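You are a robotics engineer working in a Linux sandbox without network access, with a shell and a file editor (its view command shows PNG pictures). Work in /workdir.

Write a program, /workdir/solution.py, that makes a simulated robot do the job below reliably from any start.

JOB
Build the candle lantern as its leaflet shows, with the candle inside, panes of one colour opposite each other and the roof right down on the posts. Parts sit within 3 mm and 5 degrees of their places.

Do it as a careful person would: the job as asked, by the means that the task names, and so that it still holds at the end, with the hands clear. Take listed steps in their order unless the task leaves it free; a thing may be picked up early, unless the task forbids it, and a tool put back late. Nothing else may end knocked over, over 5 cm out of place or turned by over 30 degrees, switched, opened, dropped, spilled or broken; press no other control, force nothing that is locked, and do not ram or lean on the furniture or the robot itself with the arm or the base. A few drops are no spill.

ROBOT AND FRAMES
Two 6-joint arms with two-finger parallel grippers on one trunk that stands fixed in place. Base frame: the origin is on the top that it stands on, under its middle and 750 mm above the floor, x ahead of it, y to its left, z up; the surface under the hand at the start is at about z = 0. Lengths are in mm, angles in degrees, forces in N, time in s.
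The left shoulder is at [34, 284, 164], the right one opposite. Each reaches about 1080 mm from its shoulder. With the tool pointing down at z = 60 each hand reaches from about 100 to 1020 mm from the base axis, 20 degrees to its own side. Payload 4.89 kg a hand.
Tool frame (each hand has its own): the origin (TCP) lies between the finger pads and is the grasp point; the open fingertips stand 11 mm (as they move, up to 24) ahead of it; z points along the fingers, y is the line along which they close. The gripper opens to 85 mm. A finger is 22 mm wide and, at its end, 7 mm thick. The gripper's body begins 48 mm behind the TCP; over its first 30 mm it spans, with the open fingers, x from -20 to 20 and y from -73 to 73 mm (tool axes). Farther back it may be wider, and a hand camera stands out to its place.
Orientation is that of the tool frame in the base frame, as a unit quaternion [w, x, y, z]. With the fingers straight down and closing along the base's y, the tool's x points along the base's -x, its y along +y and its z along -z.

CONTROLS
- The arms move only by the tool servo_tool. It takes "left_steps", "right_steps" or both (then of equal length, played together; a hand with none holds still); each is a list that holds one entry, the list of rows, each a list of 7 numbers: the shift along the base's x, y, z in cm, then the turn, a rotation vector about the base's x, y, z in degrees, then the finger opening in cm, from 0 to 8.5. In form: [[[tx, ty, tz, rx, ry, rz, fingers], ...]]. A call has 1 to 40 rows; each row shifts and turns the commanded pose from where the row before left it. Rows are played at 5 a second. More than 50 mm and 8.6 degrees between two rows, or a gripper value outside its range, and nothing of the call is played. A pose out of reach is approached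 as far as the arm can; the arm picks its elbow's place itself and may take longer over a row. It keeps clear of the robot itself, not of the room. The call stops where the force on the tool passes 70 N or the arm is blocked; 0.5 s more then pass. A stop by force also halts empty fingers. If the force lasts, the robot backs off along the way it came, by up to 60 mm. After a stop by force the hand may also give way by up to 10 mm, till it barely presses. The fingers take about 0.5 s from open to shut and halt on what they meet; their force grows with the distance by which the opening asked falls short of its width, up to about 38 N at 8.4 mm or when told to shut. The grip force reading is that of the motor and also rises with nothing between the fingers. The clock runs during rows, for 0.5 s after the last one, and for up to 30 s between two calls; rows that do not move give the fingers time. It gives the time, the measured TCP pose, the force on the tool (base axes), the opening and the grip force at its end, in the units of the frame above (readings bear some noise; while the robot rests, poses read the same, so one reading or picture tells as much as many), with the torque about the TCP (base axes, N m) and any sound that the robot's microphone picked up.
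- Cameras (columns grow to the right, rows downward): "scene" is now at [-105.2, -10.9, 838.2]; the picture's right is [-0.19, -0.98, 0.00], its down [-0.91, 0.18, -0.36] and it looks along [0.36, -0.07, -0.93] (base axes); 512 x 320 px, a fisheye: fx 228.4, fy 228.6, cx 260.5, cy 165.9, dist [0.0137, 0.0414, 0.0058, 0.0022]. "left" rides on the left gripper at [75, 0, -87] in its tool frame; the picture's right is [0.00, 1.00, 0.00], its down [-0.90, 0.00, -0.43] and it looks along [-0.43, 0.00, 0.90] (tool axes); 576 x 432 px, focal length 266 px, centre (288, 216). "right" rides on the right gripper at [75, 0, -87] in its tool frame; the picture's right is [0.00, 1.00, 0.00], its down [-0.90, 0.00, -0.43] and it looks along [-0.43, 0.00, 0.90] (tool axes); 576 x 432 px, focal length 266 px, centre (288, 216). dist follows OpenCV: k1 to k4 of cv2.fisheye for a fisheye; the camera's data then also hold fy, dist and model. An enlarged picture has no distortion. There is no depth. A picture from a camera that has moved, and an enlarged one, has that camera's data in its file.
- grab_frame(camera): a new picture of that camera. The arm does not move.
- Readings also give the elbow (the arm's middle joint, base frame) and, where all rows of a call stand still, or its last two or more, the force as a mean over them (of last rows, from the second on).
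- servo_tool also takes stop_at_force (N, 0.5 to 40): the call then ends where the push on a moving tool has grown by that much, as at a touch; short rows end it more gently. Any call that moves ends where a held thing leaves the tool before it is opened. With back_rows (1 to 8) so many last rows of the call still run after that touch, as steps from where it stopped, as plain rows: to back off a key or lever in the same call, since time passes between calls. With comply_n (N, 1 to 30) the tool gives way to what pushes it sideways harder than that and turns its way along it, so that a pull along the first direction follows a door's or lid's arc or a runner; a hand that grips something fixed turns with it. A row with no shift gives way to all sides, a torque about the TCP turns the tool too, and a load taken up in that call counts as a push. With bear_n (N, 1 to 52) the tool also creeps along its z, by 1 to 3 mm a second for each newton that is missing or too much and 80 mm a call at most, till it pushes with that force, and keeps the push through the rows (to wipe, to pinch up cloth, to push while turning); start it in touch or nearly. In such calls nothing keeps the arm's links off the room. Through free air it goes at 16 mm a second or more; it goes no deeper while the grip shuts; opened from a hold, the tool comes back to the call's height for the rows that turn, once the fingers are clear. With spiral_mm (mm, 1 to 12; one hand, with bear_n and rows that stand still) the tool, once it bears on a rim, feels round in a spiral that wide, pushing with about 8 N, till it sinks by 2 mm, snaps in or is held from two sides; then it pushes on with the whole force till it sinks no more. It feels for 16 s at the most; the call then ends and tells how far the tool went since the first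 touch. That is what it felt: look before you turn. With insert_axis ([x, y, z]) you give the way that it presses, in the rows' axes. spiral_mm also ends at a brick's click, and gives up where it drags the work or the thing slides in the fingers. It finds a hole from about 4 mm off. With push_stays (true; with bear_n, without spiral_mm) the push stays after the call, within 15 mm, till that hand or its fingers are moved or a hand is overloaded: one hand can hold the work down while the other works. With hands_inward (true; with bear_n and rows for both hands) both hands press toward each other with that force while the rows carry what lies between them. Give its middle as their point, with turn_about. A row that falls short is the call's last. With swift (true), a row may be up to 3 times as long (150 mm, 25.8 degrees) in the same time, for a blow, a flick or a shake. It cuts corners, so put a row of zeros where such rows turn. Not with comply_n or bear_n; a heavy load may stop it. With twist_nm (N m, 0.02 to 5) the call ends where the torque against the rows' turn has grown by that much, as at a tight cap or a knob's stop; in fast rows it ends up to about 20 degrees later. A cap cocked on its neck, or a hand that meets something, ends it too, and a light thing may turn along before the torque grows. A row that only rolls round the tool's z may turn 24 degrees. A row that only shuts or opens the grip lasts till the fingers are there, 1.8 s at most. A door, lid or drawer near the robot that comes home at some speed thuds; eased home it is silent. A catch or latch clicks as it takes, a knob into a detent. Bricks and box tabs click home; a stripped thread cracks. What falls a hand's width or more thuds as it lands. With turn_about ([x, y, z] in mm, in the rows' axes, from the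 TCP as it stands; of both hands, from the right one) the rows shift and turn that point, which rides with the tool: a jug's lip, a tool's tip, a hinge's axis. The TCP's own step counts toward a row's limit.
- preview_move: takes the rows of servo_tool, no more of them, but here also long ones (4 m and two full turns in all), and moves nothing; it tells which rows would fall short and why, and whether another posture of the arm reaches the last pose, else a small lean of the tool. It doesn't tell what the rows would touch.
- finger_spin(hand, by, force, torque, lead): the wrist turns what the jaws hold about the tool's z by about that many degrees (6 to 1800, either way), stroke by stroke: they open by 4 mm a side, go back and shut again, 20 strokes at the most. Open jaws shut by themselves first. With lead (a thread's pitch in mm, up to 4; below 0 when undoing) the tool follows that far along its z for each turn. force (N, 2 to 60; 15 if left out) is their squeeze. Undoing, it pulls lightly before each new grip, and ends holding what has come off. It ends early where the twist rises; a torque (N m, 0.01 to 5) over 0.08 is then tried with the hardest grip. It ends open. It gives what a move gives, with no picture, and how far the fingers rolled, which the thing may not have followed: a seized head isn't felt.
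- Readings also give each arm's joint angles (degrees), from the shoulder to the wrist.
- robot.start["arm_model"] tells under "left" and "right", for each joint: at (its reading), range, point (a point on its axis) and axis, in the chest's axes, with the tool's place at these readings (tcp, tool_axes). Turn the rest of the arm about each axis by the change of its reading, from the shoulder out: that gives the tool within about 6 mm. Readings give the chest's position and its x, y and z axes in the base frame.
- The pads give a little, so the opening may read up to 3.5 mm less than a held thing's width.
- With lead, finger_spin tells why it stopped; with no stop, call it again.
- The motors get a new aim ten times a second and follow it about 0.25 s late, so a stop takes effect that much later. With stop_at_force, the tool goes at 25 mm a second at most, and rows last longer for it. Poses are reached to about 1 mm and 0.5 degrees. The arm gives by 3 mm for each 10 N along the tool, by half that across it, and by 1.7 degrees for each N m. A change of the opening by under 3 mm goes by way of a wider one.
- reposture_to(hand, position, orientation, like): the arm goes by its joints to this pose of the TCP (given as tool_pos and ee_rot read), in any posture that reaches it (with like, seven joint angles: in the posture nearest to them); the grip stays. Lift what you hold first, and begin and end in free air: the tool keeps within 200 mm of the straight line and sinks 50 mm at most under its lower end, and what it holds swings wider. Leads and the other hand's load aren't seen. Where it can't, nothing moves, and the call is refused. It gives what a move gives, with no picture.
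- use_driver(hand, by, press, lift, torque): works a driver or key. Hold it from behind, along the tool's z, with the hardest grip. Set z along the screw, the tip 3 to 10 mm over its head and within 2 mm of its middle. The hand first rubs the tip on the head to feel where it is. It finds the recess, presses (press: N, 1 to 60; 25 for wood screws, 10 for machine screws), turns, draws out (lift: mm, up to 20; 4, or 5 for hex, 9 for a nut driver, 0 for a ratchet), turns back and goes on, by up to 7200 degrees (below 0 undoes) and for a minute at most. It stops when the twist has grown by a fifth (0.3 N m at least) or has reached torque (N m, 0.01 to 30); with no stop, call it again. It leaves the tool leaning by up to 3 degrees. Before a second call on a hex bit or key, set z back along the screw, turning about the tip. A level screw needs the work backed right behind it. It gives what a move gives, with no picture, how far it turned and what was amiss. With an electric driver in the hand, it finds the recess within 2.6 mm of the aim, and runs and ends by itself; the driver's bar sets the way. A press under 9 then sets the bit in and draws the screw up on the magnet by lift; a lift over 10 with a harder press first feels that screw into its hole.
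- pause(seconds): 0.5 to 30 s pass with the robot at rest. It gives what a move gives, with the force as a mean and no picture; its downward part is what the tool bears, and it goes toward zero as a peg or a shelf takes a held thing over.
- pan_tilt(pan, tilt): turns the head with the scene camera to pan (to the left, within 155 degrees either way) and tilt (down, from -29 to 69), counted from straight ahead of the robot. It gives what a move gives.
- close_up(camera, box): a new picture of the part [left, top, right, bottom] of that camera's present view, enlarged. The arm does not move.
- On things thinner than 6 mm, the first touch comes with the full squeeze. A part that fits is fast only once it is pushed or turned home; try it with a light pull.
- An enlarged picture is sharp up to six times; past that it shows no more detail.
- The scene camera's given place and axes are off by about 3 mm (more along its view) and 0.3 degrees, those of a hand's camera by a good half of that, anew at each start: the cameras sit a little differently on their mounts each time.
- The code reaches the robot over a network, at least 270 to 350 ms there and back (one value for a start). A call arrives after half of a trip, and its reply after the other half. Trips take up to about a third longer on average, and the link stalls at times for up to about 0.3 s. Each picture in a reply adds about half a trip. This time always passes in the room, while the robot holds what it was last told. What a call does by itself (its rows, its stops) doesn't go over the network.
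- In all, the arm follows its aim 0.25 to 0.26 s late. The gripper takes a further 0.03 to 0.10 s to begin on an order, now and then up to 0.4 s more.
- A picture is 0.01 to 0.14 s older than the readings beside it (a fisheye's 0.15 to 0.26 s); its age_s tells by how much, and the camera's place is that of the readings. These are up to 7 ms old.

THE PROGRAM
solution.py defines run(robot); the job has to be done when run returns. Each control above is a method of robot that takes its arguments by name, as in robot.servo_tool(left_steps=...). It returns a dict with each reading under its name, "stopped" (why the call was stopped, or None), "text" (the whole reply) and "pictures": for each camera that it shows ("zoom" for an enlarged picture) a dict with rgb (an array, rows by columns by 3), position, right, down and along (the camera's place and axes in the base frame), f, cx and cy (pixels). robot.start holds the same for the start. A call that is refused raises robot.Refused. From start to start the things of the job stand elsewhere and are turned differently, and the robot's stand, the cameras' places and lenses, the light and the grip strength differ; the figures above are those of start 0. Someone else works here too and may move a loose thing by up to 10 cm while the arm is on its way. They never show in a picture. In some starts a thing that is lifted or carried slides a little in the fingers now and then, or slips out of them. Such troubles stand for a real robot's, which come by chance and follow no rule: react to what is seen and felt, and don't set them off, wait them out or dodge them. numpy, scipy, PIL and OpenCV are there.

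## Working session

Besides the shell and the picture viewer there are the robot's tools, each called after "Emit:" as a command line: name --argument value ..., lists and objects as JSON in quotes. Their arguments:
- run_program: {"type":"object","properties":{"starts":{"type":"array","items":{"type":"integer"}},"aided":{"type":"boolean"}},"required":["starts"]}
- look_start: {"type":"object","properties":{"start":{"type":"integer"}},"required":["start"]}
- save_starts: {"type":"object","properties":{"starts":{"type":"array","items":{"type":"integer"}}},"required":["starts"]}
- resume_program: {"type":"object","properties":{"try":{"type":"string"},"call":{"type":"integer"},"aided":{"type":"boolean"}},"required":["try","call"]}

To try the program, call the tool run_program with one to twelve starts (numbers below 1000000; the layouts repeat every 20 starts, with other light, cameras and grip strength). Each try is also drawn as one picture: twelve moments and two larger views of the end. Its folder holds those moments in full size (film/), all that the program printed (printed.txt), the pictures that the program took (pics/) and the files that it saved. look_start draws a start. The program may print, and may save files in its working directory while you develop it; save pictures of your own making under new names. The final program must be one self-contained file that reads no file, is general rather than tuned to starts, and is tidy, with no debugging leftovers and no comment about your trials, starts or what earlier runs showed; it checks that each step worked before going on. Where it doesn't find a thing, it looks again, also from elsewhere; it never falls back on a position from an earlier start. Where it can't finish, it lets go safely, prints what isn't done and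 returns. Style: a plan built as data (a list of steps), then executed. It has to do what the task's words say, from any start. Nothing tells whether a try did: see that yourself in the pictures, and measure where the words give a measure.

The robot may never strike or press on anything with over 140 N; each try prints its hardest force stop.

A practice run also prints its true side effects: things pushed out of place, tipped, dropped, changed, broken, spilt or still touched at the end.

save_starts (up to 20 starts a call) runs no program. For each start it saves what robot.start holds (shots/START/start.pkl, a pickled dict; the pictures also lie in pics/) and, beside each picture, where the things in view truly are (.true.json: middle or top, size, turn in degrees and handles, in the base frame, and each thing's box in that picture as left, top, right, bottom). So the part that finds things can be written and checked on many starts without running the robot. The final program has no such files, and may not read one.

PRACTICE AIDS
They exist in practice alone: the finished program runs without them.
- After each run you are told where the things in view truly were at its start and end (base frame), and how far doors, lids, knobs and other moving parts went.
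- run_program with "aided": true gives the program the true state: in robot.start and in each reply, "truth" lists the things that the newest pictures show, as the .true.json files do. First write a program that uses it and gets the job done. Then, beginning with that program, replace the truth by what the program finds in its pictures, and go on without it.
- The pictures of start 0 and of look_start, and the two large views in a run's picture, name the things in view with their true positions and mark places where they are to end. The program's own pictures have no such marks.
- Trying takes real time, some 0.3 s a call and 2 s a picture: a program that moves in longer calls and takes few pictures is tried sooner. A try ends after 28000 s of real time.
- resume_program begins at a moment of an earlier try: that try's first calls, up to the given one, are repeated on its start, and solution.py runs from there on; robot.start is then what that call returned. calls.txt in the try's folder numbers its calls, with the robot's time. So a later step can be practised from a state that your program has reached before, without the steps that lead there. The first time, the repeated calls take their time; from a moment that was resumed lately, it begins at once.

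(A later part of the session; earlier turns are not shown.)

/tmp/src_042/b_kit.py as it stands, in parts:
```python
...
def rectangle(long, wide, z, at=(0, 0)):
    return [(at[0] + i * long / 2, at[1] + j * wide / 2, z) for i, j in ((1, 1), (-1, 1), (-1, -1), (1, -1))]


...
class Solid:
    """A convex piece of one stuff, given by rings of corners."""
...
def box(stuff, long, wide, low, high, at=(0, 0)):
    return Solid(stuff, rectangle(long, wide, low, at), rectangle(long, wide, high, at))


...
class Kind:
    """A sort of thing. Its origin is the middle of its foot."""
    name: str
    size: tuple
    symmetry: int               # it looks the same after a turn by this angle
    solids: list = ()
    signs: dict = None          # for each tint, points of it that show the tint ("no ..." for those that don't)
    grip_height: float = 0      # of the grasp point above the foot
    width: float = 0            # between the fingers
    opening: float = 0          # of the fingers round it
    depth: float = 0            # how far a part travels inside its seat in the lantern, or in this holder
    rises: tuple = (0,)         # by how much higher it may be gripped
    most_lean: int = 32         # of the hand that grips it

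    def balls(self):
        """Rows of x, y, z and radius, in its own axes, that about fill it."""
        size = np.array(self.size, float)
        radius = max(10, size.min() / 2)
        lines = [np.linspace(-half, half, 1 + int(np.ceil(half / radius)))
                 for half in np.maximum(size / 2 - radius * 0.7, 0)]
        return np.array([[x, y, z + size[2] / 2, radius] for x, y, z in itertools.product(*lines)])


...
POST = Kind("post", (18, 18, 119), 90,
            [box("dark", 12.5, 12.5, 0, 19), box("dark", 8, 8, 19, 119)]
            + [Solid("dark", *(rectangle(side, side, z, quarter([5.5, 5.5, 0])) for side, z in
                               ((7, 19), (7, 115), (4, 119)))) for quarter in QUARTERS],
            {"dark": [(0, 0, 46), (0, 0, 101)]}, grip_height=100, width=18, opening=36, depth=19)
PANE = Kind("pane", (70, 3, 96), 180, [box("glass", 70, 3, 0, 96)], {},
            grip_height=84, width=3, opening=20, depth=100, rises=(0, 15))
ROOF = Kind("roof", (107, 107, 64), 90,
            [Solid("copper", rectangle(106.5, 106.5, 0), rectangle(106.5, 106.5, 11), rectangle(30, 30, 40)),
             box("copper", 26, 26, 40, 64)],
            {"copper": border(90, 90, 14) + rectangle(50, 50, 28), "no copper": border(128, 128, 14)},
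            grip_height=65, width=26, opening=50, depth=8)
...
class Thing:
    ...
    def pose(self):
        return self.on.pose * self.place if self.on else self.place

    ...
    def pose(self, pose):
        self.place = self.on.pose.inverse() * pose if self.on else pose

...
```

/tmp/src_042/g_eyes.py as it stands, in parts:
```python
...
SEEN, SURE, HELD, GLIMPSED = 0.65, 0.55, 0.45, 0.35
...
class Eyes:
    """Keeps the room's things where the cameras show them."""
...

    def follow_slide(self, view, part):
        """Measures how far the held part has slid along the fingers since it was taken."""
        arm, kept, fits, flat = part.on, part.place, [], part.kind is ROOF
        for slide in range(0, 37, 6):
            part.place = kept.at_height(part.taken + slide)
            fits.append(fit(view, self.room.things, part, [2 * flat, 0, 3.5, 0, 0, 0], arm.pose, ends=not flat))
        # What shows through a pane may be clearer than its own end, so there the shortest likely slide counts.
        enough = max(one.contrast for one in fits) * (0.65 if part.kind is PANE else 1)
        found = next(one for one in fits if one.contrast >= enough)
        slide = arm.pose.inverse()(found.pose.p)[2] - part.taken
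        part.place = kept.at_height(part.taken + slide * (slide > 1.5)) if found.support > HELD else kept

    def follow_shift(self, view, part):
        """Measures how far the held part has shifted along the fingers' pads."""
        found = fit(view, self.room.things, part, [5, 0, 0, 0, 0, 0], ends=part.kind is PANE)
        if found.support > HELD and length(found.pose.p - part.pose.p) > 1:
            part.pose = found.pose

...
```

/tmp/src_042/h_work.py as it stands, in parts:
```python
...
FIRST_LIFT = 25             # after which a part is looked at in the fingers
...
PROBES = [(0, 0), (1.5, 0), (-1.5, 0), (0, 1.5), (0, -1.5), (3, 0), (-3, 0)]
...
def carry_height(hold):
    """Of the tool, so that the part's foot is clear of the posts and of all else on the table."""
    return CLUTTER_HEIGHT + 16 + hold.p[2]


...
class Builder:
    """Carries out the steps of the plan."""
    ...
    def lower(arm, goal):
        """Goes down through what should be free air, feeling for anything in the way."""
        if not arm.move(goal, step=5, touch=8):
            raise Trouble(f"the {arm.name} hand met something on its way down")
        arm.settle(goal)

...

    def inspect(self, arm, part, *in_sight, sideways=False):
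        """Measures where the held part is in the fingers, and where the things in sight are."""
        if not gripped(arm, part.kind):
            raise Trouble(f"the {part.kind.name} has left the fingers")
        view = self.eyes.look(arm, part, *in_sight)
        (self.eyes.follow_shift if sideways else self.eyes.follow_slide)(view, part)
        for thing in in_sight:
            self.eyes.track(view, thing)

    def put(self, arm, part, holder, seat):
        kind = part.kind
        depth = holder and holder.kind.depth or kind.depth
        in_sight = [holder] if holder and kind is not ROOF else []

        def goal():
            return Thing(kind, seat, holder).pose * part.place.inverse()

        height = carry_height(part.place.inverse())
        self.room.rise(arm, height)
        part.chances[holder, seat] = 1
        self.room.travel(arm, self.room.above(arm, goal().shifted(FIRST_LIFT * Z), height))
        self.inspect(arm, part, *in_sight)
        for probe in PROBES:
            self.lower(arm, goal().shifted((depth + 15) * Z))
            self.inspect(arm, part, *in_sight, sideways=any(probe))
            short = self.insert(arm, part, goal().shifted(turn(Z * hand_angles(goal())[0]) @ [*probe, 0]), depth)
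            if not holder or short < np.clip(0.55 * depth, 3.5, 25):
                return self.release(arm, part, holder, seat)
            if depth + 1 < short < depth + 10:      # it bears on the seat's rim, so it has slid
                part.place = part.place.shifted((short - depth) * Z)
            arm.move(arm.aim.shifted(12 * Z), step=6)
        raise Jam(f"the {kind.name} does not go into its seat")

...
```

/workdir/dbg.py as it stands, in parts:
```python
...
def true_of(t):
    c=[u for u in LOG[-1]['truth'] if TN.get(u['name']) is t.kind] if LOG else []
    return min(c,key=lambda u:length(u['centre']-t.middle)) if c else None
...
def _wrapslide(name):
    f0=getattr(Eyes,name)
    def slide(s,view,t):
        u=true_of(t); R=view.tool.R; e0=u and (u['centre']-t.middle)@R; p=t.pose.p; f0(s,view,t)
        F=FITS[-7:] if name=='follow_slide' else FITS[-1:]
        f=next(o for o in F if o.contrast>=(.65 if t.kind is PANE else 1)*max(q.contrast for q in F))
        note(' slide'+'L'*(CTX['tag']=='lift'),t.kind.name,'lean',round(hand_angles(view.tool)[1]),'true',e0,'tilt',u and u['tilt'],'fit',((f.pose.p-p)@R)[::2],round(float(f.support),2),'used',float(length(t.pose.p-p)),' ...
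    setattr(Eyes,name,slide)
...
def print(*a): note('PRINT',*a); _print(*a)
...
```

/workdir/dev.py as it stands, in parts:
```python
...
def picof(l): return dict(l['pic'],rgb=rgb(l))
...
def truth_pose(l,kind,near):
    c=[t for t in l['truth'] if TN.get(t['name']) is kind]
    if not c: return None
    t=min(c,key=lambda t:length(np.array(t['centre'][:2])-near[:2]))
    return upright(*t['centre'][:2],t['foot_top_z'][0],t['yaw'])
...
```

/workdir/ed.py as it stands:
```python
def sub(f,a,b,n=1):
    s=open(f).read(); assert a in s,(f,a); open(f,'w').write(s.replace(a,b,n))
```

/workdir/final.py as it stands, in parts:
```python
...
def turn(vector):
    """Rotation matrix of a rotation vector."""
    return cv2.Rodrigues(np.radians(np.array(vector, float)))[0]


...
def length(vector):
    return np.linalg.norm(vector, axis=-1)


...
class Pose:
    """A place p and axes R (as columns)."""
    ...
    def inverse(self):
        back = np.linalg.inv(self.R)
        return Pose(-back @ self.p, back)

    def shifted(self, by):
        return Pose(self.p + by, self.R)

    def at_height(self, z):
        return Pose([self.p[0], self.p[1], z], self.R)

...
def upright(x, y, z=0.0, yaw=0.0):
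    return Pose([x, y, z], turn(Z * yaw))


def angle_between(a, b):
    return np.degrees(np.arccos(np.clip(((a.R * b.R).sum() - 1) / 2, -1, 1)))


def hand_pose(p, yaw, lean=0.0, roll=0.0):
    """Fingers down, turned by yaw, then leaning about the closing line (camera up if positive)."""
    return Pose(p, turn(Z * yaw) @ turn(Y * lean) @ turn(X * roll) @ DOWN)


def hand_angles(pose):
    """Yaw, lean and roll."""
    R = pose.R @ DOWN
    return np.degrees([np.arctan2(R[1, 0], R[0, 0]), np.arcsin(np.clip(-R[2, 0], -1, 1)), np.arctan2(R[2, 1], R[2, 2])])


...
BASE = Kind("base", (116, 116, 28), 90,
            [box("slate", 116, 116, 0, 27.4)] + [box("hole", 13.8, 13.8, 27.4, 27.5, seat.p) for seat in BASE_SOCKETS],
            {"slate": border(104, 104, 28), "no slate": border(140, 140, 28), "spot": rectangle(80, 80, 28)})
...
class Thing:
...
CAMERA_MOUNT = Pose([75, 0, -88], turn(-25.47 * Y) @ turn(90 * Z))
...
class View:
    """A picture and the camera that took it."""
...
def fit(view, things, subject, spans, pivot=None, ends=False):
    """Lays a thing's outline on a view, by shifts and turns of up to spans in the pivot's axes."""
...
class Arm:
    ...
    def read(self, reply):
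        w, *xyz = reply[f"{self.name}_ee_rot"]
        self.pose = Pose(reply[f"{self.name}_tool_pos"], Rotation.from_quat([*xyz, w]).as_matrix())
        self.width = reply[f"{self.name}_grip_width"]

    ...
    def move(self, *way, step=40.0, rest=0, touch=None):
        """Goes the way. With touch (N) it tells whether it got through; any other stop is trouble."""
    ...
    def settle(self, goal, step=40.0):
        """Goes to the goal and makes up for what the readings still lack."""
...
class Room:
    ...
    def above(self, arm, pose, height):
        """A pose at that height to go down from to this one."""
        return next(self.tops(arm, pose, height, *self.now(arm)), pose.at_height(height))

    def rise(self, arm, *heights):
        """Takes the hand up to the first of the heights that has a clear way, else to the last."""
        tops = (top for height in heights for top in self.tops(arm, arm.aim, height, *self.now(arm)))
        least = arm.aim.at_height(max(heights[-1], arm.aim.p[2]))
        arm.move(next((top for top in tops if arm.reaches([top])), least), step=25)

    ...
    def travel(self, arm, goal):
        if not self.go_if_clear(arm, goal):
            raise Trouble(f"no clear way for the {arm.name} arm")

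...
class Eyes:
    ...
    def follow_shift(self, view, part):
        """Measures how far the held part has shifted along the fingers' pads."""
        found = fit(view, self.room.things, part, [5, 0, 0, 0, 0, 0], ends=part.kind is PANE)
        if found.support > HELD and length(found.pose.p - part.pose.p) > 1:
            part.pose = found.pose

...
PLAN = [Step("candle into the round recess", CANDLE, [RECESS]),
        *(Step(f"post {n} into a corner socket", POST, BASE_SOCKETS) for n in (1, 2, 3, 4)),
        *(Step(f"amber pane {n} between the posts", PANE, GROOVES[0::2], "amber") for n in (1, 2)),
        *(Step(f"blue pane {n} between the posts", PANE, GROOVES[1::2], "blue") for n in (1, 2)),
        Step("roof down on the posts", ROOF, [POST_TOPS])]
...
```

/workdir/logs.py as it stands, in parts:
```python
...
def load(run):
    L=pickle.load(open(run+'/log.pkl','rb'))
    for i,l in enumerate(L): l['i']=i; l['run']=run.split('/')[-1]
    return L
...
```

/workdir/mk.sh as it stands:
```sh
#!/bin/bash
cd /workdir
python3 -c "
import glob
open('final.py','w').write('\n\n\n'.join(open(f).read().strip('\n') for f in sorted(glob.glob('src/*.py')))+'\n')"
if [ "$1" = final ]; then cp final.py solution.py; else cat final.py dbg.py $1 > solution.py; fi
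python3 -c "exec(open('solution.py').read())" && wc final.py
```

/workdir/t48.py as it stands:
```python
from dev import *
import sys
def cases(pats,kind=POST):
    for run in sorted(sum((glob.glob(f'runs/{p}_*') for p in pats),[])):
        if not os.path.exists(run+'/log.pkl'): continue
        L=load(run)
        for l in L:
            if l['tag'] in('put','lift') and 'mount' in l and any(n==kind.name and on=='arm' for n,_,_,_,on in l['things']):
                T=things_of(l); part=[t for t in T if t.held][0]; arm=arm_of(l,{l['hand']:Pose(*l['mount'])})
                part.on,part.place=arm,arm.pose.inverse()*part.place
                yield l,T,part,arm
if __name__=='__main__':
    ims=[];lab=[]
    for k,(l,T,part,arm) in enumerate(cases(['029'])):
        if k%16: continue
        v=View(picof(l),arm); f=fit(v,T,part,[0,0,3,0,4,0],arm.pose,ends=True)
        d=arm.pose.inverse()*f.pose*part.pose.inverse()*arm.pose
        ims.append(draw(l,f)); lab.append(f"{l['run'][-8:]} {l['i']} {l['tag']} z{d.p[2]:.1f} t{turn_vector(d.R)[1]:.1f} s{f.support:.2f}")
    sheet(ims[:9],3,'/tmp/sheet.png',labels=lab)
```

```bash
cd /workdir && cat > /tmp/e.py <<'E'
from ed import sub
sub('src/b_kit.py','''    most_lean: int = 32         # of the hand that grips it
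''','''    most_lean: int = 32         # of the hand that grips it
    swing: float = 0            # by how much it may swing between the pads when its foot meets something
''')
sub('src/b_kit.py','''            [box("dark", 12.5, 12.5, 0, 19), box("dark", 8, 8, 19, 119)]''','''            [Solid("dark", rectangle(11.8, 11.8, 0), rectangle(12.5, 12.5, 19)), box("dark", 8, 8, 19, 119)]''')
sub('src/b_kit.py','''grip_height=100, width=18, opening=36, depth=19)''','''grip_height=100, width=18, opening=36, depth=19, swing=5)''')
s=open('src/g_eyes.py').read()
a=s.index('    def follow_slide'); b=s.index('    def follow_shift')
s=s[:a]+'''    def follow_slide(self, view, part, swing=0):
        """Measures how far the held part has slid along the fingers since it was taken, and how it has swung."""
        arm, kept, fits, flat = part.on, part.place, [], part.kind is ROOF
        for slide in range(0, 37, 6):
            part.place = kept.at_height(part.taken + slide)
            fits.append(fit(view, self.room.things, part, [2 * flat, 0, 3.5, 0, swing, 0], arm.pose, ends=not flat))
        part.place = kept
        scores = np.array([one.contrast - 0.02 * angle_between(one.pose, part.pose) for one in fits])
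        # What shows through a pane may be clearer than its own end, so there the shortest likely slide counts.
        found = fits[np.argmax(scores >= scores.max() * (0.65 if part.kind is PANE else 1))]
        if found.support > HELD:
            place = arm.pose.inverse() * found.pose
            swung = Pose(R=place.R @ kept.R.T)
            slide = swung.inverse()(place.p)[2] - part.taken
            slide *= slide > 1.5
            part.place = swung * kept.at_height(part.taken + slide)
            part.taken = part.place.p[2] - slide

'''+s[b:]
open('src/g_eyes.py','w').write(s)
E
PYTHONPATH=. python3 /tmp/e.py
cat > t52.py <<'E'
from t48 import *
half=int(sys.argv[1]); R=[]
for k,(l,T,part,arm) in enumerate(c for c in cases(['023','025','026','029','037','040','041']) if c[0]['tag']=='put' and c[2].pose.p[2]>100):
    if k%2!=half: continue
    v=View(picof(l),arm); kept=part.place; row=[]
    eyes=Eyes(types.SimpleNamespace(things=T,robot=None))
    tp=truth_pose(l,POST,part.pose.p); true=(tp.p+59.5*Z-part.middle)@arm.pose.R if tp else np.full(3,np.nan)
    for tilt,s in ((0,0),(-4,0),(4,0),(0,9),(3,14),(-3,21)):
        part.place=Pose(R=turn(Y*tilt))*kept.shifted(-s*Z); part.taken=part.place.p[2]
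        eyes.follow_slide(v,part,5); row.append((part.place.p-kept.p)[::2])
    R.append((l['run'],l['i'],true,np.array(row)))
pickle.dump(R,open(f'/tmp/swing{half}.pkl','wb'))
E
(timeout 560 python3 t52.py 0 & timeout 560 python3 t52.py 1; wait); cat > t53.py <<'E'
import pickle,numpy as np
R=sum((pickle.load(open(f'/tmp/swing{h}.pkl','rb')) for h in (0,1)),[]); A=np.array([r[3] for r in R]); T=np.array([r[2] for r in R]); print(len(R))
for k in range(A.shape[1]):
    x,z=A[:,k].T; dz=z-np.nan_to_num(T[:,2]); g=(abs(x)<1.5)&(abs(dz)<3)&np.isfinite(T[:,0])
    print(k,'x %.2f sd %.2f z %.2f'%(x[g].mean(),x[g].std(),z[g].mean()),'corr %.2f true mean %.2f'%(np.corrcoef(x[g],T[g,0])[0,1],T[g,0].mean()),'bad',[(R[i][0][-8:],R[i][1],A[i,k].round(1).tolist(),T[i].round(1).tolist()) for i in np.nonzero(~g)[0]][:6],(~g).sum())
E
python3 t53.py
```

```text
260
0 x -0.05 sd 0.37 z 0.14 corr 0.65 true mean 0.06 bad [] 0
1 x -0.07 sd 0.38 z 0.13 corr 0.63 true mean 0.06 bad [] 0
2 x -0.00 sd 0.37 z 0.18 corr 0.65 true mean 0.06 bad [] 0
3 x -0.05 sd 0.35 z -0.55 corr 0.64 true mean 0.06 bad [('start120', 43, [2.4, -7.4], [0.0, -0.3, -0.1])] 1
4 x -0.15 sd 0.36 z 0.40 corr 0.69 true mean 0.11 bad [('start101', 36, [2.8, -9.6], [-0.5, 0.3, 0.5]), ('start110', 43, [5.2, -11.9], [0.3, 0.1, 0.2]), ('start112', 43, [4.4, -12.2], [-0.5, -0.0, 1.1]), ('start118', 41, [2.0, -7.5], [-0.2, 0.1, -0.1]), ('start120', 36, [5.0, -11.8], [1.2, -0.2, 0.2]), ('start123', 27, [4.9, -11.2], [0.0, 0.4, -0.3])] 107
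5 x 0.25 sd 0.36 z -1.60 corr 0.60 true mean 0.07 bad [('start101', 36, [-0.1, -2.6], [-0.5, 0.3, 0.5]), ('start111', 36, [3.8, 12.5], [1.1, 0.1, 22.8]), ('start121', 34, [-0.0, -0.1], [-0.2, 0.1, 3.0]), ('start101', 43, [3.8, -12.9], [-0.4, -0.3, -0.5]), ('start120', 43, [2.6, -8.0], [0.0, -0.3, -0.1]), ('start122', 29, [-0.5, -2.4], [-0.2, -0.4, 0.7])] 14
```

```bash
cd /workdir && cat > t54.py <<'E'
from t48 import *
for l,T,part,arm in cases(['019','023','024','025','026','029','037','040','041']):
    if l['tag']!='put' or part.pose.p[2]<100: continue
    tp=truth_pose(l,POST,part.pose.p)
    if tp is None: continue
    true=arm.pose.inverse()(tp.p)
    if true[2]<102.5 or abs(hand_angles(arm.pose)[1])>3: continue
    v=View(picof(l),arm); kept=part.place.at_height(100); eyes=Eyes(types.SimpleNamespace(things=T,robot=None)); row=[]
    for tilt in (0,-4,-2,2,4):
        part.place=Pose(R=turn(Y*tilt))*kept; part.taken=part.place.p[2]
        eyes.follow_slide(v,part,5); row.append((part.place.p-true)[::2].round(1).tolist())
    print(l['run'],l['i'],true.round(1),row)
# the three looks of the failed try
import json
for n in ('219','225','237','249'):
    j=json.load(open(f'runs/042_start1031/pics/{n}_zoom.json')); j['rgb']=np.array(Image.open(f'runs/042_start1031/pics/{n}_zoom.png').convert('RGB'))
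    cam=Pose(j['position'],np.transpose([j[a] for a in('right','down','along')]))
    mount=Pose(*load('runs/043_start1031')[34]['mount']); tool=cam*Pose([75,0,-87],CAMERA_MOUNT.R).inverse()
    arm=types.SimpleNamespace(pose=tool,width=18,mount=mount); base=Thing(BASE,upright(219,-89,0,40))
    yaw=hand_angles(tool)[0]; part=Thing(POST,hand_pose(100*Z,0).inverse(),arm); part.taken=100
    eyes=Eyes(types.SimpleNamespace(things=[base,part],robot=None)); eyes.follow_slide(View(j,arm),part,5)
    print(n,part.place.p.round(1),round(part.slide,1))
E
python3 t54.py
```

```text
023_start111 36 [  1.6   0.4 122.5] [[-0.8, -0.6], [-0.5, -2.3], [-0.6, -1.4], [-0.9, 0.1], [-1.2, 1.0]]
024_start126 29 [ -0.7   0.6 103.5] [[-0.8, -1.2], [-1.0, -1.3], [-0.8, -1.1], [-0.7, -0.7], [-0.7, -0.5]]
024_start133 29 [  0.5   0.8 104.2] [[-1.0, -0.9], [-1.2, -1.2], [-1.1, -1.0], [-1.0, -0.7], [-1.0, -0.5]]
025_start121 34 [ -2.1  -0.2 102.7] [[0.2, -2.7], [0.2, -2.7], [0.2, -2.7], [0.4, -2.7], [0.3, -2.7]]
026_start143 41 [ -0.4  -0.4 107.7] [[-0.1, -2.6], [-0.1, -3.0], [-0.1, -2.8], [-0.1, -2.4], [-0.1, -2.2]]
029_start143 34 [ 9.000e-01 -1.000e-01  1.033e+02] [[-0.3, -1.4], [-0.6, -1.6], [-0.4, -1.4], [-0.2, -1.1], [-0.2, -0.9]]
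029_start206 20 [  0.3   0.2 102.5] [[-0.1, -0.4], [0.1, -0.6], [0.0, -0.6], [0.0, -0.3], [0.0, 0.0]]
029_start212 20 [ -0.2   0.3 105.1] [[-0.1, -0.9], [-0.3, -1.1], [-0.2, -0.9], [-0.3, -0.9], [-0.2, -0.4]]
037_start227 93 [ 1.000e-01 -2.000e-01  1.025e+02] [[-0.1, -2.5], [-0.2, -2.5], [-0.2, -2.5], [-0.1, -2.5], [-0.1, -2.5]]
040_start257 64 [  0.3   0.2 107.1] [[-0.6, -0.9], [-0.6, -1.3], [-0.6, -1.1], [-0.7, -0.7], [-0.8, -0.6]]
041_start252 27 [ -0.8  -0.3 104.5] [[0.4, -0.6], [0.3, -1.0], [0.4, -0.8], [0.5, -0.4], [0.4, -0.3]]
219 [  0.8   0.  100. ] 0.0
225 [  0.7  -0.  100. ] 0.0
237 [  2.7  -0.  100. ] 0.0
249 [ 5.8  0.  99.8] 0.0
```

```bash
cd /workdir && cat > /tmp/e.py <<'E'
from ed import sub
f='src/h_work.py'
sub(f,'''    def inspect(self, arm, part, *in_sight, sideways=False):''','''    def inspect(self, arm, part, *in_sight, sideways=False, swing=0):''')
sub(f,'''        (self.eyes.follow_shift if sideways else self.eyes.follow_slide)(view, part)
''','''        if sideways:
            self.eyes.follow_shift(view, part)
        else:
            self.eyes.follow_slide(view, part, swing)
''')
sub(f,'''        self.room.rise(arm, height)
        part.chances[holder, seat] = 1
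        self.room.travel(arm, self.room.above(arm, goal().shifted(FIRST_LIFT * Z), height))
        self.inspect(arm, part, *in_sight)
        for probe in PROBES:
            self.lower(arm, goal().shifted((depth + 15) * Z))
            self.inspect(arm, part, *in_sight, sideways=any(probe))
''','''        for probe in PROBES:
            if kind.swing or not any(probe):        # a swing shows only from high up, with the foot clear of its seat
                self.room.rise(arm, height)
                part.chances[holder, seat] = 1
                self.room.travel(arm, self.room.above(arm, goal().shifted(FIRST_LIFT * Z), height))
                self.inspect(arm, part, *in_sight, swing=kind.swing)
            self.lower(arm, goal().shifted((depth + 15) * Z))
            self.inspect(arm, part, *in_sight, sideways=any(probe) and not kind.swing)
''')
sub('dbg.py','''    def slide(s,view,t):''','''    def slide(s,view,t,*a):''')
sub('dbg.py','''f0(s,view,t)''','''f0(s,view,t,*a)''')
sub('dbg.py',''''used',float(length(t.pose.p-p)),''',''''used',((t.pose.p-p)@R)[::2],''')
E
PYTHONPATH=. python3 /tmp/e.py
cat > x_rim.py <<'E'
# experiment: capture range and swing of a post at the socket's rim
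PLAN[:] = PLAN[1:2]
_put=Builder.put
def put(s,arm,part,holder,seat):
    goal=lambda: Thing(POST,seat,holder).pose*part.place.inverse()
    height=carry_height(part.place.inverse()); last=None
    T=[(f,o) for o in ((1,0),(-1,0),(1.6,0),(-1.6,0),(2.2,0),(-2.2,0),(4,0),(-4,0),(0,1.2),(0,-1.2),(0,2),(0,-2)) for f in (14,9)]
    for force,off in T+[(14,(0,0))]:
        s.room.rise(arm,height); s.room.travel(arm,s.room.above(arm,goal().shifted(25*Z),height))
        x0=part.place.p.copy(); s.inspect(arm,part,holder,swing=5)
        if last: print(*last,'swung',np.round((part.place.p-x0)[::2],1),'lean',round(hand_angles(goal())[1],1),'true tilt',true_of(part)['tilt'])
        s.lower(arm,goal().shifted(34*Z)); s.inspect(arm,part,holder)
        g=goal().shifted(turn(Z*hand_angles(goal())[0])@[*off,0])
        arm.move(g.shifted(23*Z),step=2,touch=6); arm.settle(arm.aim)
        ok=arm.move(g.shifted(12*Z),step=1.5,touch=force)
        last=(force,off,ok,round(arm.pose.p[2]-g.p[2],1))
        arm.move(g.shifted(32*Z),step=6)
    _put(s,arm,part,holder,seat)
Builder.put=put
E
./mk.sh x_rim.py
```

```text
 1401  8661 70446 final.py
```

Emit:
run_program --starts '[1031,202,205]' --aided true

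```text
start 1031: the program ran to its end; ended at 1528 s after 869 calls; force stops 0; side effects: none; picture: runs/048_start1031/film.png
truly, at the start (base frame, mm): lantern base middle [219.0, -89.0, 14.0], turned -140.0 degrees; lantern post middle [355.0, 76.0, 69.0], turned -93.0 degrees; lantern post middle [358.0, 136.0, 69.0], turned -93.0 degrees; lantern post middle [298.0, 140.0, 69.0], turned -93.0 degrees; lantern post middle [295.0, 80.0, 69.0], turned -93.0 degrees; lantern pane middle [226.0, -261.0, 56.0], turned -89.0 degrees; lantern pane middle [274.0, -260.0, 56.0], turned -89.0 degrees; lantern pane middle [370.0, -258.0, 56.0], turned -89.0 degrees; lantern pane middle [322.0, -259.0, 56.0], turned -89.0 degrees; lantern candle middle [119.0, -227.0, 28.0], turned -38.0 degrees; lantern roof middle [170.0, 167.0, 32.0], turned -106.0 degrees; lantern leaflet middle [516.0, -86.0, 133.0], turned -88.0 degrees; pane block middle [298.0, -260.0, 13.0], turned -89.0 degrees; post block middle [327.0, 108.0, 14.0], turned -93.0 degrees
truly, at the end (base frame, mm): lantern base middle [219.0, -89.0, 14.0], turned -140.0 degrees; lantern post middle [355.0, 76.0, 69.0], turned -93.0 degrees; lantern post middle [358.0, 136.0, 69.0], turned -93.0 degrees; lantern post middle [261.0, -77.0, 37.0], turned -141.0 degrees; lantern post middle [295.0, 80.0, 69.0], turned -93.0 degrees; lantern pane middle [226.0, -261.0, 56.0], turned -89.0 degrees; lantern pane middle [274.0, -260.0, 56.0], turned -89.0 degrees; lantern pane middle [370.0, -258.0, 56.0], turned -89.0 degrees; lantern pane middle [322.0, -259.0, 56.0], turned -89.0 degrees; lantern candle middle [119.0, -227.0, 28.0], turned -38.0 degrees; lantern roof middle [170.0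, 167.0, 32.0], turned -106.0 degrees; wick rod middle [319.0, 366.0, 71.0], turned 90.0 degrees; wick rod middle [317.0, 422.0, 71.0], turned 90.0 degrees; wick rod middle [263.0, 368.0, 71.0], turned 90.0 degrees; lantern leaflet middle [516.0, -86.0, 133.0], turned -88.0 degrees; wick rod middle [261.0, 422.0, 71.0], turned 90.0 degrees
 1
9 (-1, 0) False 16.8 swung [-0.1  0. ] lean -0.0 true tilt 0
14 (1.6, 0) True 12.3 swung [ 0.2 -0. ] lean -0.1 true tilt 0
9 (1.6, 0) True 12.0 swung [ 0.5 -0. ] lean -0.4 true tilt 0
14 (-1.6, 0) False 18.5 swung [ 1.7 -0. ] lean -1.4 true tilt 1
9 (-1.6, 0) True 11.8 swung [-2.4  0. ] lean 0.0 true tilt 1
14 (2.2, 0) True 12.4 swung [ 1.4 -0. ] lean -0.8 true tilt 1
9 (2.2, 0) True 11.2 swung [ 2.3 -0.1] lean -2.1 true tilt 2
14 (-2.2, 0) False 18.0 swung [ 1.8 -0.1] lean -3.2 true tilt 2
9 (-2.2, 0) False 18.0 swung [ 0.4 -0. ] lean -3.5 true tilt 1
14 (4, 0) False 18.3 swung [ 1.4 -0.1] lean -4.3 true tilt 2
9 (4, 0) False 18.0 swung [-0.6  0.4] lean -3.9 true tilt 1
14 (-4, 0) True 13.3 swung [-2.3 13.4] lean -2.6 true tilt 1
post 1 into a corner socket: no clear way for the left arm
14 (1, 0) True 11.6 swung [0. 0.] lean -2.3 true tilt 3
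9 (1, 0) True 11.3 swung [0. 0.] lean -2.3 true tilt 3
14 (-1, 0) True 11.5 swung [0. 0.] lean -2.3 true tilt 2
9 (-1, 0) True 11.7 swung [0. 0.] lean -2.3 true tilt 3
14 (1.6, 0) True 11.4 swung [0. 0.] lean -2.3 true tilt 3
9 (1.6, 0) True 11.0 swung [0. 0.] lean -2.3 true tilt 3
14 (-1.6, 0) True 11.3 swung [0. 0.] lean -2.3 true tilt 2
9 (-1.6, 0) True 10.9 swung [0. 0.] lean -2.3 true tilt 3
14 (2.2, 0) True 11.5 swung [0. 0.] lean -2.3 true tilt 3
9 (2.2, 0) True 11.7 swung [0. 0.] lean -2.3 true tilt 3
14 (-2.2, 0) True 12.5 swung [0. 0.] lean -2.3 true tilt 2
9 (-2.2, 0) True 12.4 swung [0. 0.] lean -2.3 true tilt 3
14 (4, 0) True 12.5 swung [0. 0.] lean -2.3 true tilt 3
9 (4, 0) True 12.2 swung [0. 0.] lean -2.3 true tilt 3
14 (-4, 0) True 11.9 swung [0. 0.] lean -2.3 true tilt 2
9 (-4, 0) True 11.8 swung [0. 0.] lean -2.3 true tilt 2
14 (0, 1.2) True 12.1 swung [0. 0.] lean -2.3 true tilt 3
9 (0, 1.2) True 11.5 swung [0. 0.] lean -2.3 true tilt 2
14 (0, -1.2) True 11.3 swung [0. 0.] lean -2.3 true tilt 2
9 (0, -1.2) True 10.7 swung [0. 0.] lean -2.3 true tilt 2
14 (0, 2) True 11.4 swung [0. 0.] lean -2.3 true tilt 3
9 (0, 2) True 12.1 swung [0. 0.] lean -2.3 true tilt 3
14 (0, -2) True 12.1 swung [0. 0.] lean -2.3 true tilt 3
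9 (0, -2) True 11.1 swung [0. 0.] lean -2.3 true tilt 3
post 1 into a corner socket: the base is not where it was
post 1 into a corner socket: cannot find the base
post 1 into a corner socket: cannot find the base
post 1 into a corner socket: cannot find the base
post 1 into a corner socket: cannot find the base
Giving up, as it failed 6 times. Not done: post 1 into a corner socket

start 202: the program ran to its end; ended at 1301 s after 752 calls; force stops 0; side effects: none; picture: runs/048_start202/film.png
truly, at the start (base frame, mm): lantern base middle [387.0, -57.0, 14.0], turned 111.0 degrees; lantern post middle [402.0, 104.0, 69.0], turned -80.0 degrees; lantern post middle [392.0, 163.0, 69.0], turned -80.0 degrees; lantern post middle [333.0, 153.0, 69.0], turned -80.0 degrees; lantern post middle [343.0, 94.0, 69.0], turned -80.0 degrees; lantern pane middle [310.0, -305.0, 56.0], turned -116.0 degrees; lantern pane middle [354.0, -326.0, 56.0], turned -116.0 degrees; lantern pane middle [440.0, -367.0, 56.0], turned -116.0 degrees; lantern pane middle [397.0, -346.0, 56.0], turned -116.0 degrees; lantern candle middle [200.0, -170.0, 28.0], turned 65.0 degrees; lantern roof middle [174.0, 33.0, 32.0], turned 38.0 degrees; lantern leaflet middle [610.0, -52.0, 133.0], turned -88.0 degrees; post block middle [367.0, 129.0, 14.0], turned -80.0 degrees; pane block middle [375.0, -336.0, 13.0], turned -116.0 degrees; wick rod middle [419.0, 316.0, 71.0], turned 90.0 degrees; wick rod middle [363.0, 318.0, 71.0], turned 90.0 degrees
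truly, at the end (base frame, mm): lantern base middle [387.0, -57.0, 14.0], turned 111.0 degrees; lantern post middle [402.0, 104.0, 69.0], turned -80.0 degrees; lantern post middle [392.0, 163.0, 69.0], turned -80.0 degrees; lantern post middle [335.0, -35.0, 69.0], turned -69.0 degrees; lantern post middle [343.0, 94.0, 69.0], turned -80.0 degrees; lantern pane middle [310.0, -305.0, 56.0], turned -116.0 degrees; lantern pane middle [354.0, -326.0, 56.0], turned -116.0 degrees; lantern pane middle [440.0, -367.0, 56.0], turned -116.0 degrees; lantern pane middle [397.0, -346.0, 56.0], turned -116.0 degrees; lantern candle middle [200.0, -170.0, 28.0], turned 65.0 degrees; lantern roof middle [174.0, 33.0, 32.0], turned 38.0 degrees; wick rod middle [417.0, 372.0, 71.0], turned 90.0 degrees; wick rod middle [361.0, 372.0, 71.0], turned 90.0 degrees; rod block middle [390.0, 345.0, 20.0], turned -90.0 degrees; pane block middle [375.0, -336.0, 13.0], turned -116.0 degrees; lantern leaflet middle [610.0, -52.0, 133.0], turned -88.0 degrees
14 (1, 0) True 12.1 swung [ 0.5 -0. ] lean -0.8 true tilt 0
9 (1, 0) True 13.0 swung [-0.9  0. ] lean -0.3 true tilt 1
14 (-1, 0) True 12.3 swung [-0.3  0. ] lean -0.1 true tilt 0
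9 (-1, 0) True 12.6 swung [-0.7  0. ] lean 0.3 true tilt 0
14 (1.6, 0) True 12.5 swung [ 1.5 -0. ] lean -0.5 true tilt 1
9 (1.6, 0) False 17.0 swung [-0.  0.] lean -0.5 true tilt 0
14 (-1.6, 0) True 12.8 swung [-0.9  0. ] lean -0.0 true tilt 1
9 (-1.6, 0) True 11.9 swung [-0.7 -0. ] lean 0.4 true tilt 1
14 (2.2, 0) True 17.2 swung [0.1 2.4] lean 0.3 true tilt 0
9 (2.2, 0) True 11.1 swung [1.4 0.1] lean -0.5 true tilt 1
14 (-2.2, 0) False 19.3 swung [ 0.5 -0. ] lean -0.7 true tilt 0
9 (-2.2, 0) False 17.2 swung [-0.5  0.3] lean -0.5 true tilt 1
14 (4, 0) False 19.3 swung [0. 0.] lean -0.5 true tilt 0
9 (4, 0) False 19.5 swung [ 0.6 -2.4] lean -0.8 true tilt 0
14 (-4, 0) False 21.1 swung [0. 0.] lean -0.8 true tilt 1
post 1 into a corner socket: no clear way for the left arm
14 (1, 0) True 11.9 swung [0. 0.] lean -0.8 true tilt 1
9 (1, 0) True 12.1 swung [0. 0.] lean -0.8 true tilt 1
14 (-1, 0) True 12.1 swung [0. 0.] lean -0.8 true tilt 1
9 (-1, 0) True 12.1 swung [0. 0.] lean -0.8 true tilt 1
14 (1.6, 0) True 12.7 swung [0. 0.] lean -0.8 true tilt 1
9 (1.6, 0) True 11.6 swung [0. 0.] lean -0.8 true tilt 1
14 (-1.6, 0) True 11.9 swung [0. 0.] lean -0.8 true tilt 1
9 (-1.6, 0) True 11.7 swung [0. 0.] lean -0.8 true tilt 1
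14 (2.2, 0) True 11.8 swung [0. 0.] lean -0.8 true tilt 1
9 (2.2, 0) True 10.7 swung [0. 0.] lean -0.8 true tilt 1
14 (-2.2, 0) True 11.2 swung [0. 0.] lean -0.8 true tilt 1
9 (-2.2, 0) True 11.4 swung [0. 0.] lean -0.8 true tilt 0
14 (4, 0) True 11.5 swung [0. 0.] lean -0.8 true tilt 1
9 (4, 0) True 11.1 swung [0. 0.] lean -0.8 true tilt 0
14 (-4, 0) True 12.0 swung [0. 0.] lean -0.8 true tilt 0
9 (-4, 0) True 12.1 swung [0. 0.] lean -0.8 true tilt 1
14 (0, 1.2) True 12.5 swung [0. 0.] lean -0.8 true tilt 1
9 (0, 1.2) True 11.7 swung [0. 0.] lean -0.8 true tilt 1
14 (0, -1.2) True 12.4 swung [0. 0.] lean -0.8 true tilt 1
9 (0, -1.2) True 11.6 swung [0. 0.] lean -0.8 true tilt 1
14 (0, 2) True 11.8 swung [0. 0.] lean -0.8 true tilt 1
9 (0, 2) True 11.1 swung [0. 0.] lean -0.8 true tilt 1
14 (0, -2) True 11.5 swung [0. 0.] lean -0.8 true tilt 0
9 (0, -2) True 11.5 swung [0. 0.] lean -0.8 true tilt 0
The lantern is built.

start 205: the program ran to its end; ended at 1381 s after 869 calls; force stops 0; side effects: none; picture: runs/048_start205/film.png
truly, at the start (base frame, mm): lantern base middle [402.0, -76.0, 14.0], turned -9.0 degrees; lantern post middle [401.0, 164.0, 69.0], turned -127.0 degrees; lantern post middle [437.0, 212.0, 69.0], turned -127.0 degrees; lantern post middle [388.0, 248.0, 69.0], turned -127.0 degrees; lantern post middle [353.0, 200.0, 69.0], turned -127.0 degrees; lantern pane middle [273.0, -253.0, 56.0], turned -78.0 degrees; lantern pane middle [320.0, -243.0, 56.0], turned -78.0 degrees; lantern pane middle [414.0, -223.0, 56.0], turned -78.0 degrees; lantern pane middle [367.0, -233.0, 56.0], turned -78.0 degrees; lantern candle middle [166.0, -104.0, 28.0], turned -80.0 degrees; lantern roof middle [102.0, 112.0,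 32.0], turned -1.0 degrees; lantern leaflet middle [587.0, -10.0, 133.0], turned -91.0 degrees; post block middle [395.0, 206.0, 14.0], turned -127.0 degrees; pane block middle [343.0, -238.0, 13.0], turned -78.0 degrees
truly, at the end (base frame, mm): lantern base middle [402.0, -76.0, 14.0], turned -9.0 degrees; lantern post middle [401.0, 164.0, 69.0], turned -127.0 degrees; lantern post middle [437.0, 212.0, 69.0], turned -127.0 degrees; lantern post middle [389.0, 248.0, 69.0], turned -127.0 degrees; lantern post middle [427.0, -37.0, 37.0], turned -96.0 degrees; lantern pane middle [273.0, -253.0, 56.0], turned -78.0 degrees; lantern pane middle [320.0, -243.0, 56.0], turned -78.0 degrees; lantern pane middle [414.0, -223.0, 56.0], turned -78.0 degrees; lantern pane middle [367.0, -233.0, 56.0], turned -78.0 degrees; lantern candle middle [166.0, -104.0, 28.0], turned -80.0 degrees; lantern roof middle [102.0, 112.0, 32.0], turned -1.0 degrees; wick rod middle [369.0, 416.0, 71.0], turned 90.0 degrees; wick rod middle [313.0, 418.0, 71.0], turned 90.0 degrees; wick rod middle [367.0, 472.0, 71.0], turned 90.0 degrees; wick rod middle [311.0, 472.0, 71.0], turned 90.0 degrees; post block middle [395.0, 206.0, 14.0], turned -127.0 degrees
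 0.2 true tilt 1
9 (1.6, 0) True 11.7 swung [0.4 0. ] lean -0.0 true tilt 0
14 (-1.6, 0) False 18.6 swung [ 2. -0.] lean -1.2 true tilt 2
9 (-1.6, 0) True 11.4 swung [-1.  0.] lean -0.7 true tilt 1
14 (2.2, 0) False 18.2 swung [ 0.6 -0. ] lean -1.0 true tilt 1
9 (2.2, 0) False 18.4 swung [ 0.2 -0. ] lean -1.2 true tilt 1
14 (-2.2, 0) True 10.9 swung [-2.  0.] lean -0.0 true tilt 1
9 (-2.2, 0) True 12.0 swung [-3.1 -0.1] lean 1.7 true tilt 2
14 (4, 0) False 18.3 swung [ 0.8 -0. ] lean 1.3 true tilt 0
9 (4, 0) False 18.1 swung [ 1.1 -0.3] lean 0.7 true tilt 0
14 (-4, 0) True 17.5 swung [0. 0.] lean 0.7 true tilt 2
9 (-4, 0) False 17.5 swung [0. 0.] lean 0.7 true tilt 2
14 (0, 1.2) True 17.4 swung [-1.9 28.1] lean 1.6 true tilt 2
post 1 into a corner socket: no clear way for the left arm
14 (1, 0) True 11.5 swung [0. 0.] lean 1.6 true tilt 3
9 (1, 0) True 11.9 swung [0. 0.] lean 1.6 true tilt 3
14 (-1, 0) True 12.1 swung [0. 0.] lean 1.6 true tilt 3
9 (-1, 0) True 12.7 swung [0. 0.] lean 1.6 true tilt 3
14 (1.6, 0) True 11.6 swung [0. 0.] lean 1.6 true tilt 3
9 (1.6, 0) True 12.8 swung [0. 0.] lean 1.6 true tilt 3
14 (-1.6, 0) True 12.5 swung [0. 0.] lean 1.6 true tilt 3
9 (-1.6, 0) True 10.7 swung [0. 0.] lean 1.6 true tilt 3
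14 (2.2, 0) True 12.9 swung [0. 0.] lean 1.6 true tilt 3
9 (2.2, 0) True 12.4 swung [0. 0.] lean 1.6 true tilt 3
14 (-2.2, 0) True 12.1 swung [0. 0.] lean 1.6 true tilt 3
9 (-2.2, 0) True 11.4 swung [0. 0.] lean 1.6 true tilt 3
14 (4, 0) True 10.6 swung [0. 0.] lean 1.6 true tilt 3
9 (4, 0) True 12.1 swung [0. 0.] lean 1.6 true tilt 3
14 (-4, 0) True 11.3 swung [0. 0.] lean 1.6 true tilt 3
9 (-4, 0) True 11.6 swung [0. 0.] lean 1.6 true tilt 3
14 (0, 1.2) True 11.1 swung [0. 0.] lean 1.6 true tilt 3
9 (0, 1.2) True 11.1 swung [0. 0.] lean 1.6 true tilt 3
14 (0, -1.2) True 11.9 swung [0. 0.] lean 1.6 true tilt 3
9 (0, -1.2) True 12.4 swung [0. 0.] lean 1.6 true tilt 3
14 (0, 2) True 12.6 swung [0. 0.] lean 1.6 true tilt 3
9 (0, 2) True 12.6 swung [0. 0.] lean 1.6 true tilt 3
14 (0, -2) True 11.1 swung [0. 0.] lean 1.6 true tilt 3
9 (0, -2) True 12.4 swung [0. 0.] lean 1.6 true tilt 3
post 1 into a corner socket: the base is not where it was
post 1 into a corner socket: the base is not where it was
post 1 into a corner socket: the base is not where it was
post 1 into a corner socket: the base is not where it was
post 1 into a corner socket: the fingers missed the post
Giving up, as it failed 6 times. Not done: post 1 into a corner socket
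```

```bash
cd /workdir; cp /tmp/solution_042.py solution.py; for s in 1031 202 205; do echo == $s; grep -n -B9 -A7 'no clear way' runs/048_start$s/notes.txt | grep -v 'track put' | cut -c1-190 | head -16; done; echo; grep -v 'track put' runs/048_start205/notes.txt | tail -22 | cut -c1-190
```

```text
== 1031
79-[41 t=463]  track  base [1.0, 1.0] 46 moved 0.1 err [-0.5 -0.8  0. ] yaw -0.0 tilt 0
80-[41 t=463] PRINT 9 (4, 0) False 18.0 swung [-0.6  0.4] lean -3.9 true tilt 1
81-[42 t=472]  slide post lean -4 true [-0.6  0.2 -0.7] tilt 1 fit [0.  5.7] 1.0 used [0.1 5.7] w 18.0
82-[42 t=472]  track  base [0.95, 0.94] 65 moved 0.4 err [-0.2 -1.   0. ] yaw 0.0 tilt 0
83-[43 t=488]  slide post lean -4 true [-0.8 -0.5 -6.1] tilt 1 fit [-2.5 13.4] 1.0 used [-2.3 13.4] w 18.0
84-[43 t=488]  track  base [0.9, 0.9] 52 moved 0.3 err [ 0.1 -1.3  0. ] yaw -0.3 tilt 0
85-[43 t=488] PRINT 14 (-4, 0) True 13.3 swung [-2.3 13.4] lean -2.6 true tilt 1
86-[44 t=499]  slide post lean -2 true [ -0.4   0.2 -17.7] tilt 3 fit [-0.  12.6] 1.0 used [ 0.6 12.6] w 18.0
87-[44 t=499]  track  base [0.69, 0.69] 100 moved 0.6 err [-0.1 -0.7  0. ] yaw -0.1 tilt 0
88:[44 t=514] PRINT post 1 into a corner socket: no clear way for the left arm
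89-[47 t=526] survey [-588.  736.] [('base', [218.0, -89.0], 40), ('lock', [327.0, 108.0], -3), ('rack', [298.0, -262.0], -89), ('ndle', [117.0, -225.0], -12), ('roof', [169.0, 168.0], -16)]
90-[48 t=539]  slide post lean -3 true [ -0.4   0.3 -23.6] tilt 2 fit [ -0.  -15.2] 0.0 used [0. 0.] w 18.0
91-[48 t=539]  track  base [0.78, 0.78] 72 moved 0.6 err [-0.7 -0.5  0. ] yaw -0.0 tilt 0
92-[49 t=550]  slide post lean -3 true [ -0.3  -0.1 -24.5] tilt 3 fit [ -0.  -15.2] 0.0 used [0. 0.] w 18.0
93-[49 t=550]  track  base [0.68, 0.68] 100 moved 0.6 err [-0.2 -0.8  0. ] yaw -0.2 tilt 0
94-[50 t=567]  slide post lean -2 true [ -0.3  -0.  -24.6] tilt 3 fit [ -0.  -15.2] 0.0 used [0. 0.] w 18.0
== 202
79-[41 t=478]  track  base [1.0, 1.0] 48 moved 0.5 err [ 0.1 -0.5  0. ] yaw 0.1 tilt 0
80-[41 t=478] PRINT 9 (4, 0) False 19.5 swung [ 0.6 -2.4] lean -0.8 true tilt 0
81-[42 t=489]  slide post lean -1 true [-0.2  0.1  2.6] tilt 1 fit [ 0.  -0.6] 1.0 used [ 0.  -1.5] w 17.8
82-[42 t=489]  track  base [0.87, 0.85] 62 moved 0.1 err [-0.1 -0.5  0. ] yaw 0.2 tilt 0
83-[43 t=505]  slide post lean -1 true [ 0.8 -0.3  3.3] tilt 1 fit [0. 0.] 0.0 used [0. 0.] w 17.8
84-[43 t=505]  track  base [1.0, 1.0] 48 moved 0.1 err [-0.1 -0.4  0. ] yaw 0.3 tilt 0
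85-[43 t=505] PRINT 14 (-4, 0) False 21.1 swung [0. 0.] lean -0.8 true tilt 1
86-[44 t=517]  slide post lean -1 true [ 0.6 -0.3  2.5] tilt 1 fit [-0.  20.8] 1.0 used [-0.  20.8] w 17.8
87-[44 t=517]  track  base [0.61, 0.61] 72 moved 0.3 err [ 0.1 -0.6  0. ] yaw 0.1 tilt 0
88:[44 t=532] PRINT post 1 into a corner socket: no clear way for the left arm
89-[47 t=544] survey [-640.  736.] [('base', [387.0, -58.0], 21), ('lock', [368.0, 128.0], 10), ('rack', [373.0, -335.0], 64), ('ndle', [198.0, -167.0], 12), ('roof', [177.0, 32.0], 39)] ['a
90-[48 t=557]  slide post lean 0 true [ -0.    0.6 -20.6] tilt 0 fit [ -0.  -26.5] 0.0 used [0. 0.] w 17.8
91-[48 t=557]  track  base [1.0, 1.0] 57 moved 0.5 err [-0.4 -0.4  0. ] yaw 0.2 tilt 0
92-[49 t=568]  slide post lean -1 true [  0.2  -0.2 -20.3] tilt 1 fit [ -0.  -26.5] 0.0 used [0. 0.] w 17.8
93-[49 t=568]  track  base [0.81, 0.84] 61 moved 0.6 err [ 0.2 -0.3  0. ] yaw 0.3 tilt 0
94-[50 t=584]  slide post lean -1 true [  0.1  -0.3 -20.8] tilt 1 fit [  0.  -26.5] 0.0 used [0. 0.] w 17.8
== 205
89-[45 t=505]  track  base [1.0, 1.0] 48 moved 0.2 err [-0.3 -0.1  0. ] yaw -0.6 tilt 0
90-[45 t=505] PRINT 9 (-4, 0) False 17.5 swung [0. 0.] lean 0.7 true tilt 2
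91-[46 t=516]  slide post lean 0 true [ 0.9  0.1 -0.9] tilt 2 fit [-0.  11.9] 0.0 used [0. 0.] w 17.9
92-[46 t=516]  track  base [1.0, 1.0] 52 moved 0.2 err [-0.3  0.   0. ] yaw -0.8 tilt 0
93-[47 t=531]  slide post lean 1 true [ 1.2 -0.2 -0.7] tilt 2 fit [-2.  28.1] 0.7 used [-1.9 28.1] w 17.9
94-[47 t=531]  track  base [1.0, 1.0] 41 moved 0.2 err [-0.3  0.2  0. ] yaw -0.7 tilt 0
95-[47 t=531] PRINT 14 (0, 1.2) True 17.4 swung [-1.9 28.1] lean 1.6 true tilt 2
96-[48 t=541]  slide post lean 2 true [  2.1   0.3 -30.2] tilt 3 fit [ -0.  -32.2] 0.0 used [0. 0.] w 17.9
97-[48 t=541]  track  base [0.76, 0.76] 82 moved 0.3 err [-0.5 -0.   0. ] yaw -0.7 tilt 0
98:[48 t=554] PRINT post 1 into a corner socket: no clear way for the left arm
99-[51 t=565] survey [-540.  736.] [('base', [401.0, -76.0], -10), ('lock', [395.0, 206.0], -37), ('rack', [344.0, -242.0], -78), ('ndle', [165.0, -103.0], 12), ('roof', [102.0, 112.0], -1)]
100-[52 t=578]  slide post lean 2 true [  2.3  -0.1 -30.3] tilt 3 fit [  0.  -32.2] 0.0 used [0. 0.] w 17.9
101-[52 t=578]  track  base [1.0, 1.0] 50 moved 0.2 err [-0.3 -0.1  0. ] yaw -0.6 tilt 0
102-[53 t=588]  slide post lean 2 true [  1.5  -0.2 -30. ] tilt 3 fit [  0.  -32.2] 0.0 used [0. 0.] w 17.9
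103-[53 t=588]  track  base [0.7, 0.7] 82 moved 0.5 err [-0.4  0.4  0. ] yaw -0.7 tilt 0
104-[54 t=604]  slide post lean 1 true [  2.2   0.5 -31.1] tilt 3 fit [  0.  -32.2] 0.0 used [0. 0.] w 17.9

[104 t=1262]  track check base [0.44, 0.45] 179 moved 0.0 err [-0.7  0.5  0. ] yaw -0.6 tilt 0
[104 t=1262] PRINT post 1 into a corner socket: the base is not where it was
[107 t=1274] survey [-540.  736.] [('base', [401.0, -75.0], -10), ('lock', [395.0, 206.0], -37), ('rack', [344.0, -242.0], -78), ('ndle', [165.0, -103.0], 12), ('roof', [102.0, 112.0], -1)] 
[107 t=1274] TAKE post right [368.7 -29.3] [-10.  -0.   0.] h 100.0
[108 t=1284]  track take base [0.53, 0.53] 176 moved 0.0 err [-0.7  0.5  0. ] yaw -0.6 tilt 0
[108 t=1284] PRINT post 1 into a corner socket: the base is not where it was
[111 t=1296] survey [-540.  736.] [('base', [401.0, -75.0], -10), ('lock', [395.0, 206.0], -37), ('rack', [344.0, -242.0], -78), ('ndle', [165.0, -103.0], 12), ('roof', [102.0, 112.0], -1)] 
[111 t=1296] TAKE post right [368.7 -29.3] [-10.  -0.   0.] h 100.0
[112 t=1305]  track take base [0.51, 0.5] 178 moved 0.0 err [-0.7  0.5  0. ] yaw -0.6 tilt 0
[112 t=1305] PRINT post 1 into a corner socket: the base is not where it was
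[115 t=1317] survey [-540.  736.] [('base', [401.0, -75.0], -10), ('lock', [395.0, 206.0], -37), ('rack', [344.0, -242.0], -78), ('ndle', [165.0, -103.0], 12), ('roof', [102.0, 112.0], -1)] 
[115 t=1317] TAKE post right [368.7 -29.3] [-10.  -0.   0.] h 100.0
[116 t=1327]  track take base [0.5, 0.49] 177 moved 0.0 err [-0.7  0.5  0. ] yaw -0.6 tilt 0
[116 t=1327] PRINT post 1 into a corner socket: the base is not where it was
[119 t=1338] survey [-540.  736.] [('base', [401.0, -75.0], -10), ('lock', [395.0, 206.0], -37), ('rack', [344.0, -242.0], -78), ('ndle', [165.0, -103.0], 12), ('roof', [102.0, 112.0], -1)] 
[119 t=1338] TAKE post right [368.7 -29.3] [-10.  -0.   0.] h 100.0
[120 t=1348]  track take base [0.57, 0.58] 177 moved 1.3 err [ 0.1 -0.5  0. ] yaw -0.7 tilt 0
[121 t=1356]  confirm base 0.5 0.3
[122 t=1363]  confirm base 0.5 2.0
[122 t=1367] PRINT post 1 into a corner socket: the fingers missed the post
[122 t=1367] PRINT Giving up, as it failed 6 times. Not done: post 1 into a corner socket
[122 t=1381] cpu 93.5
```

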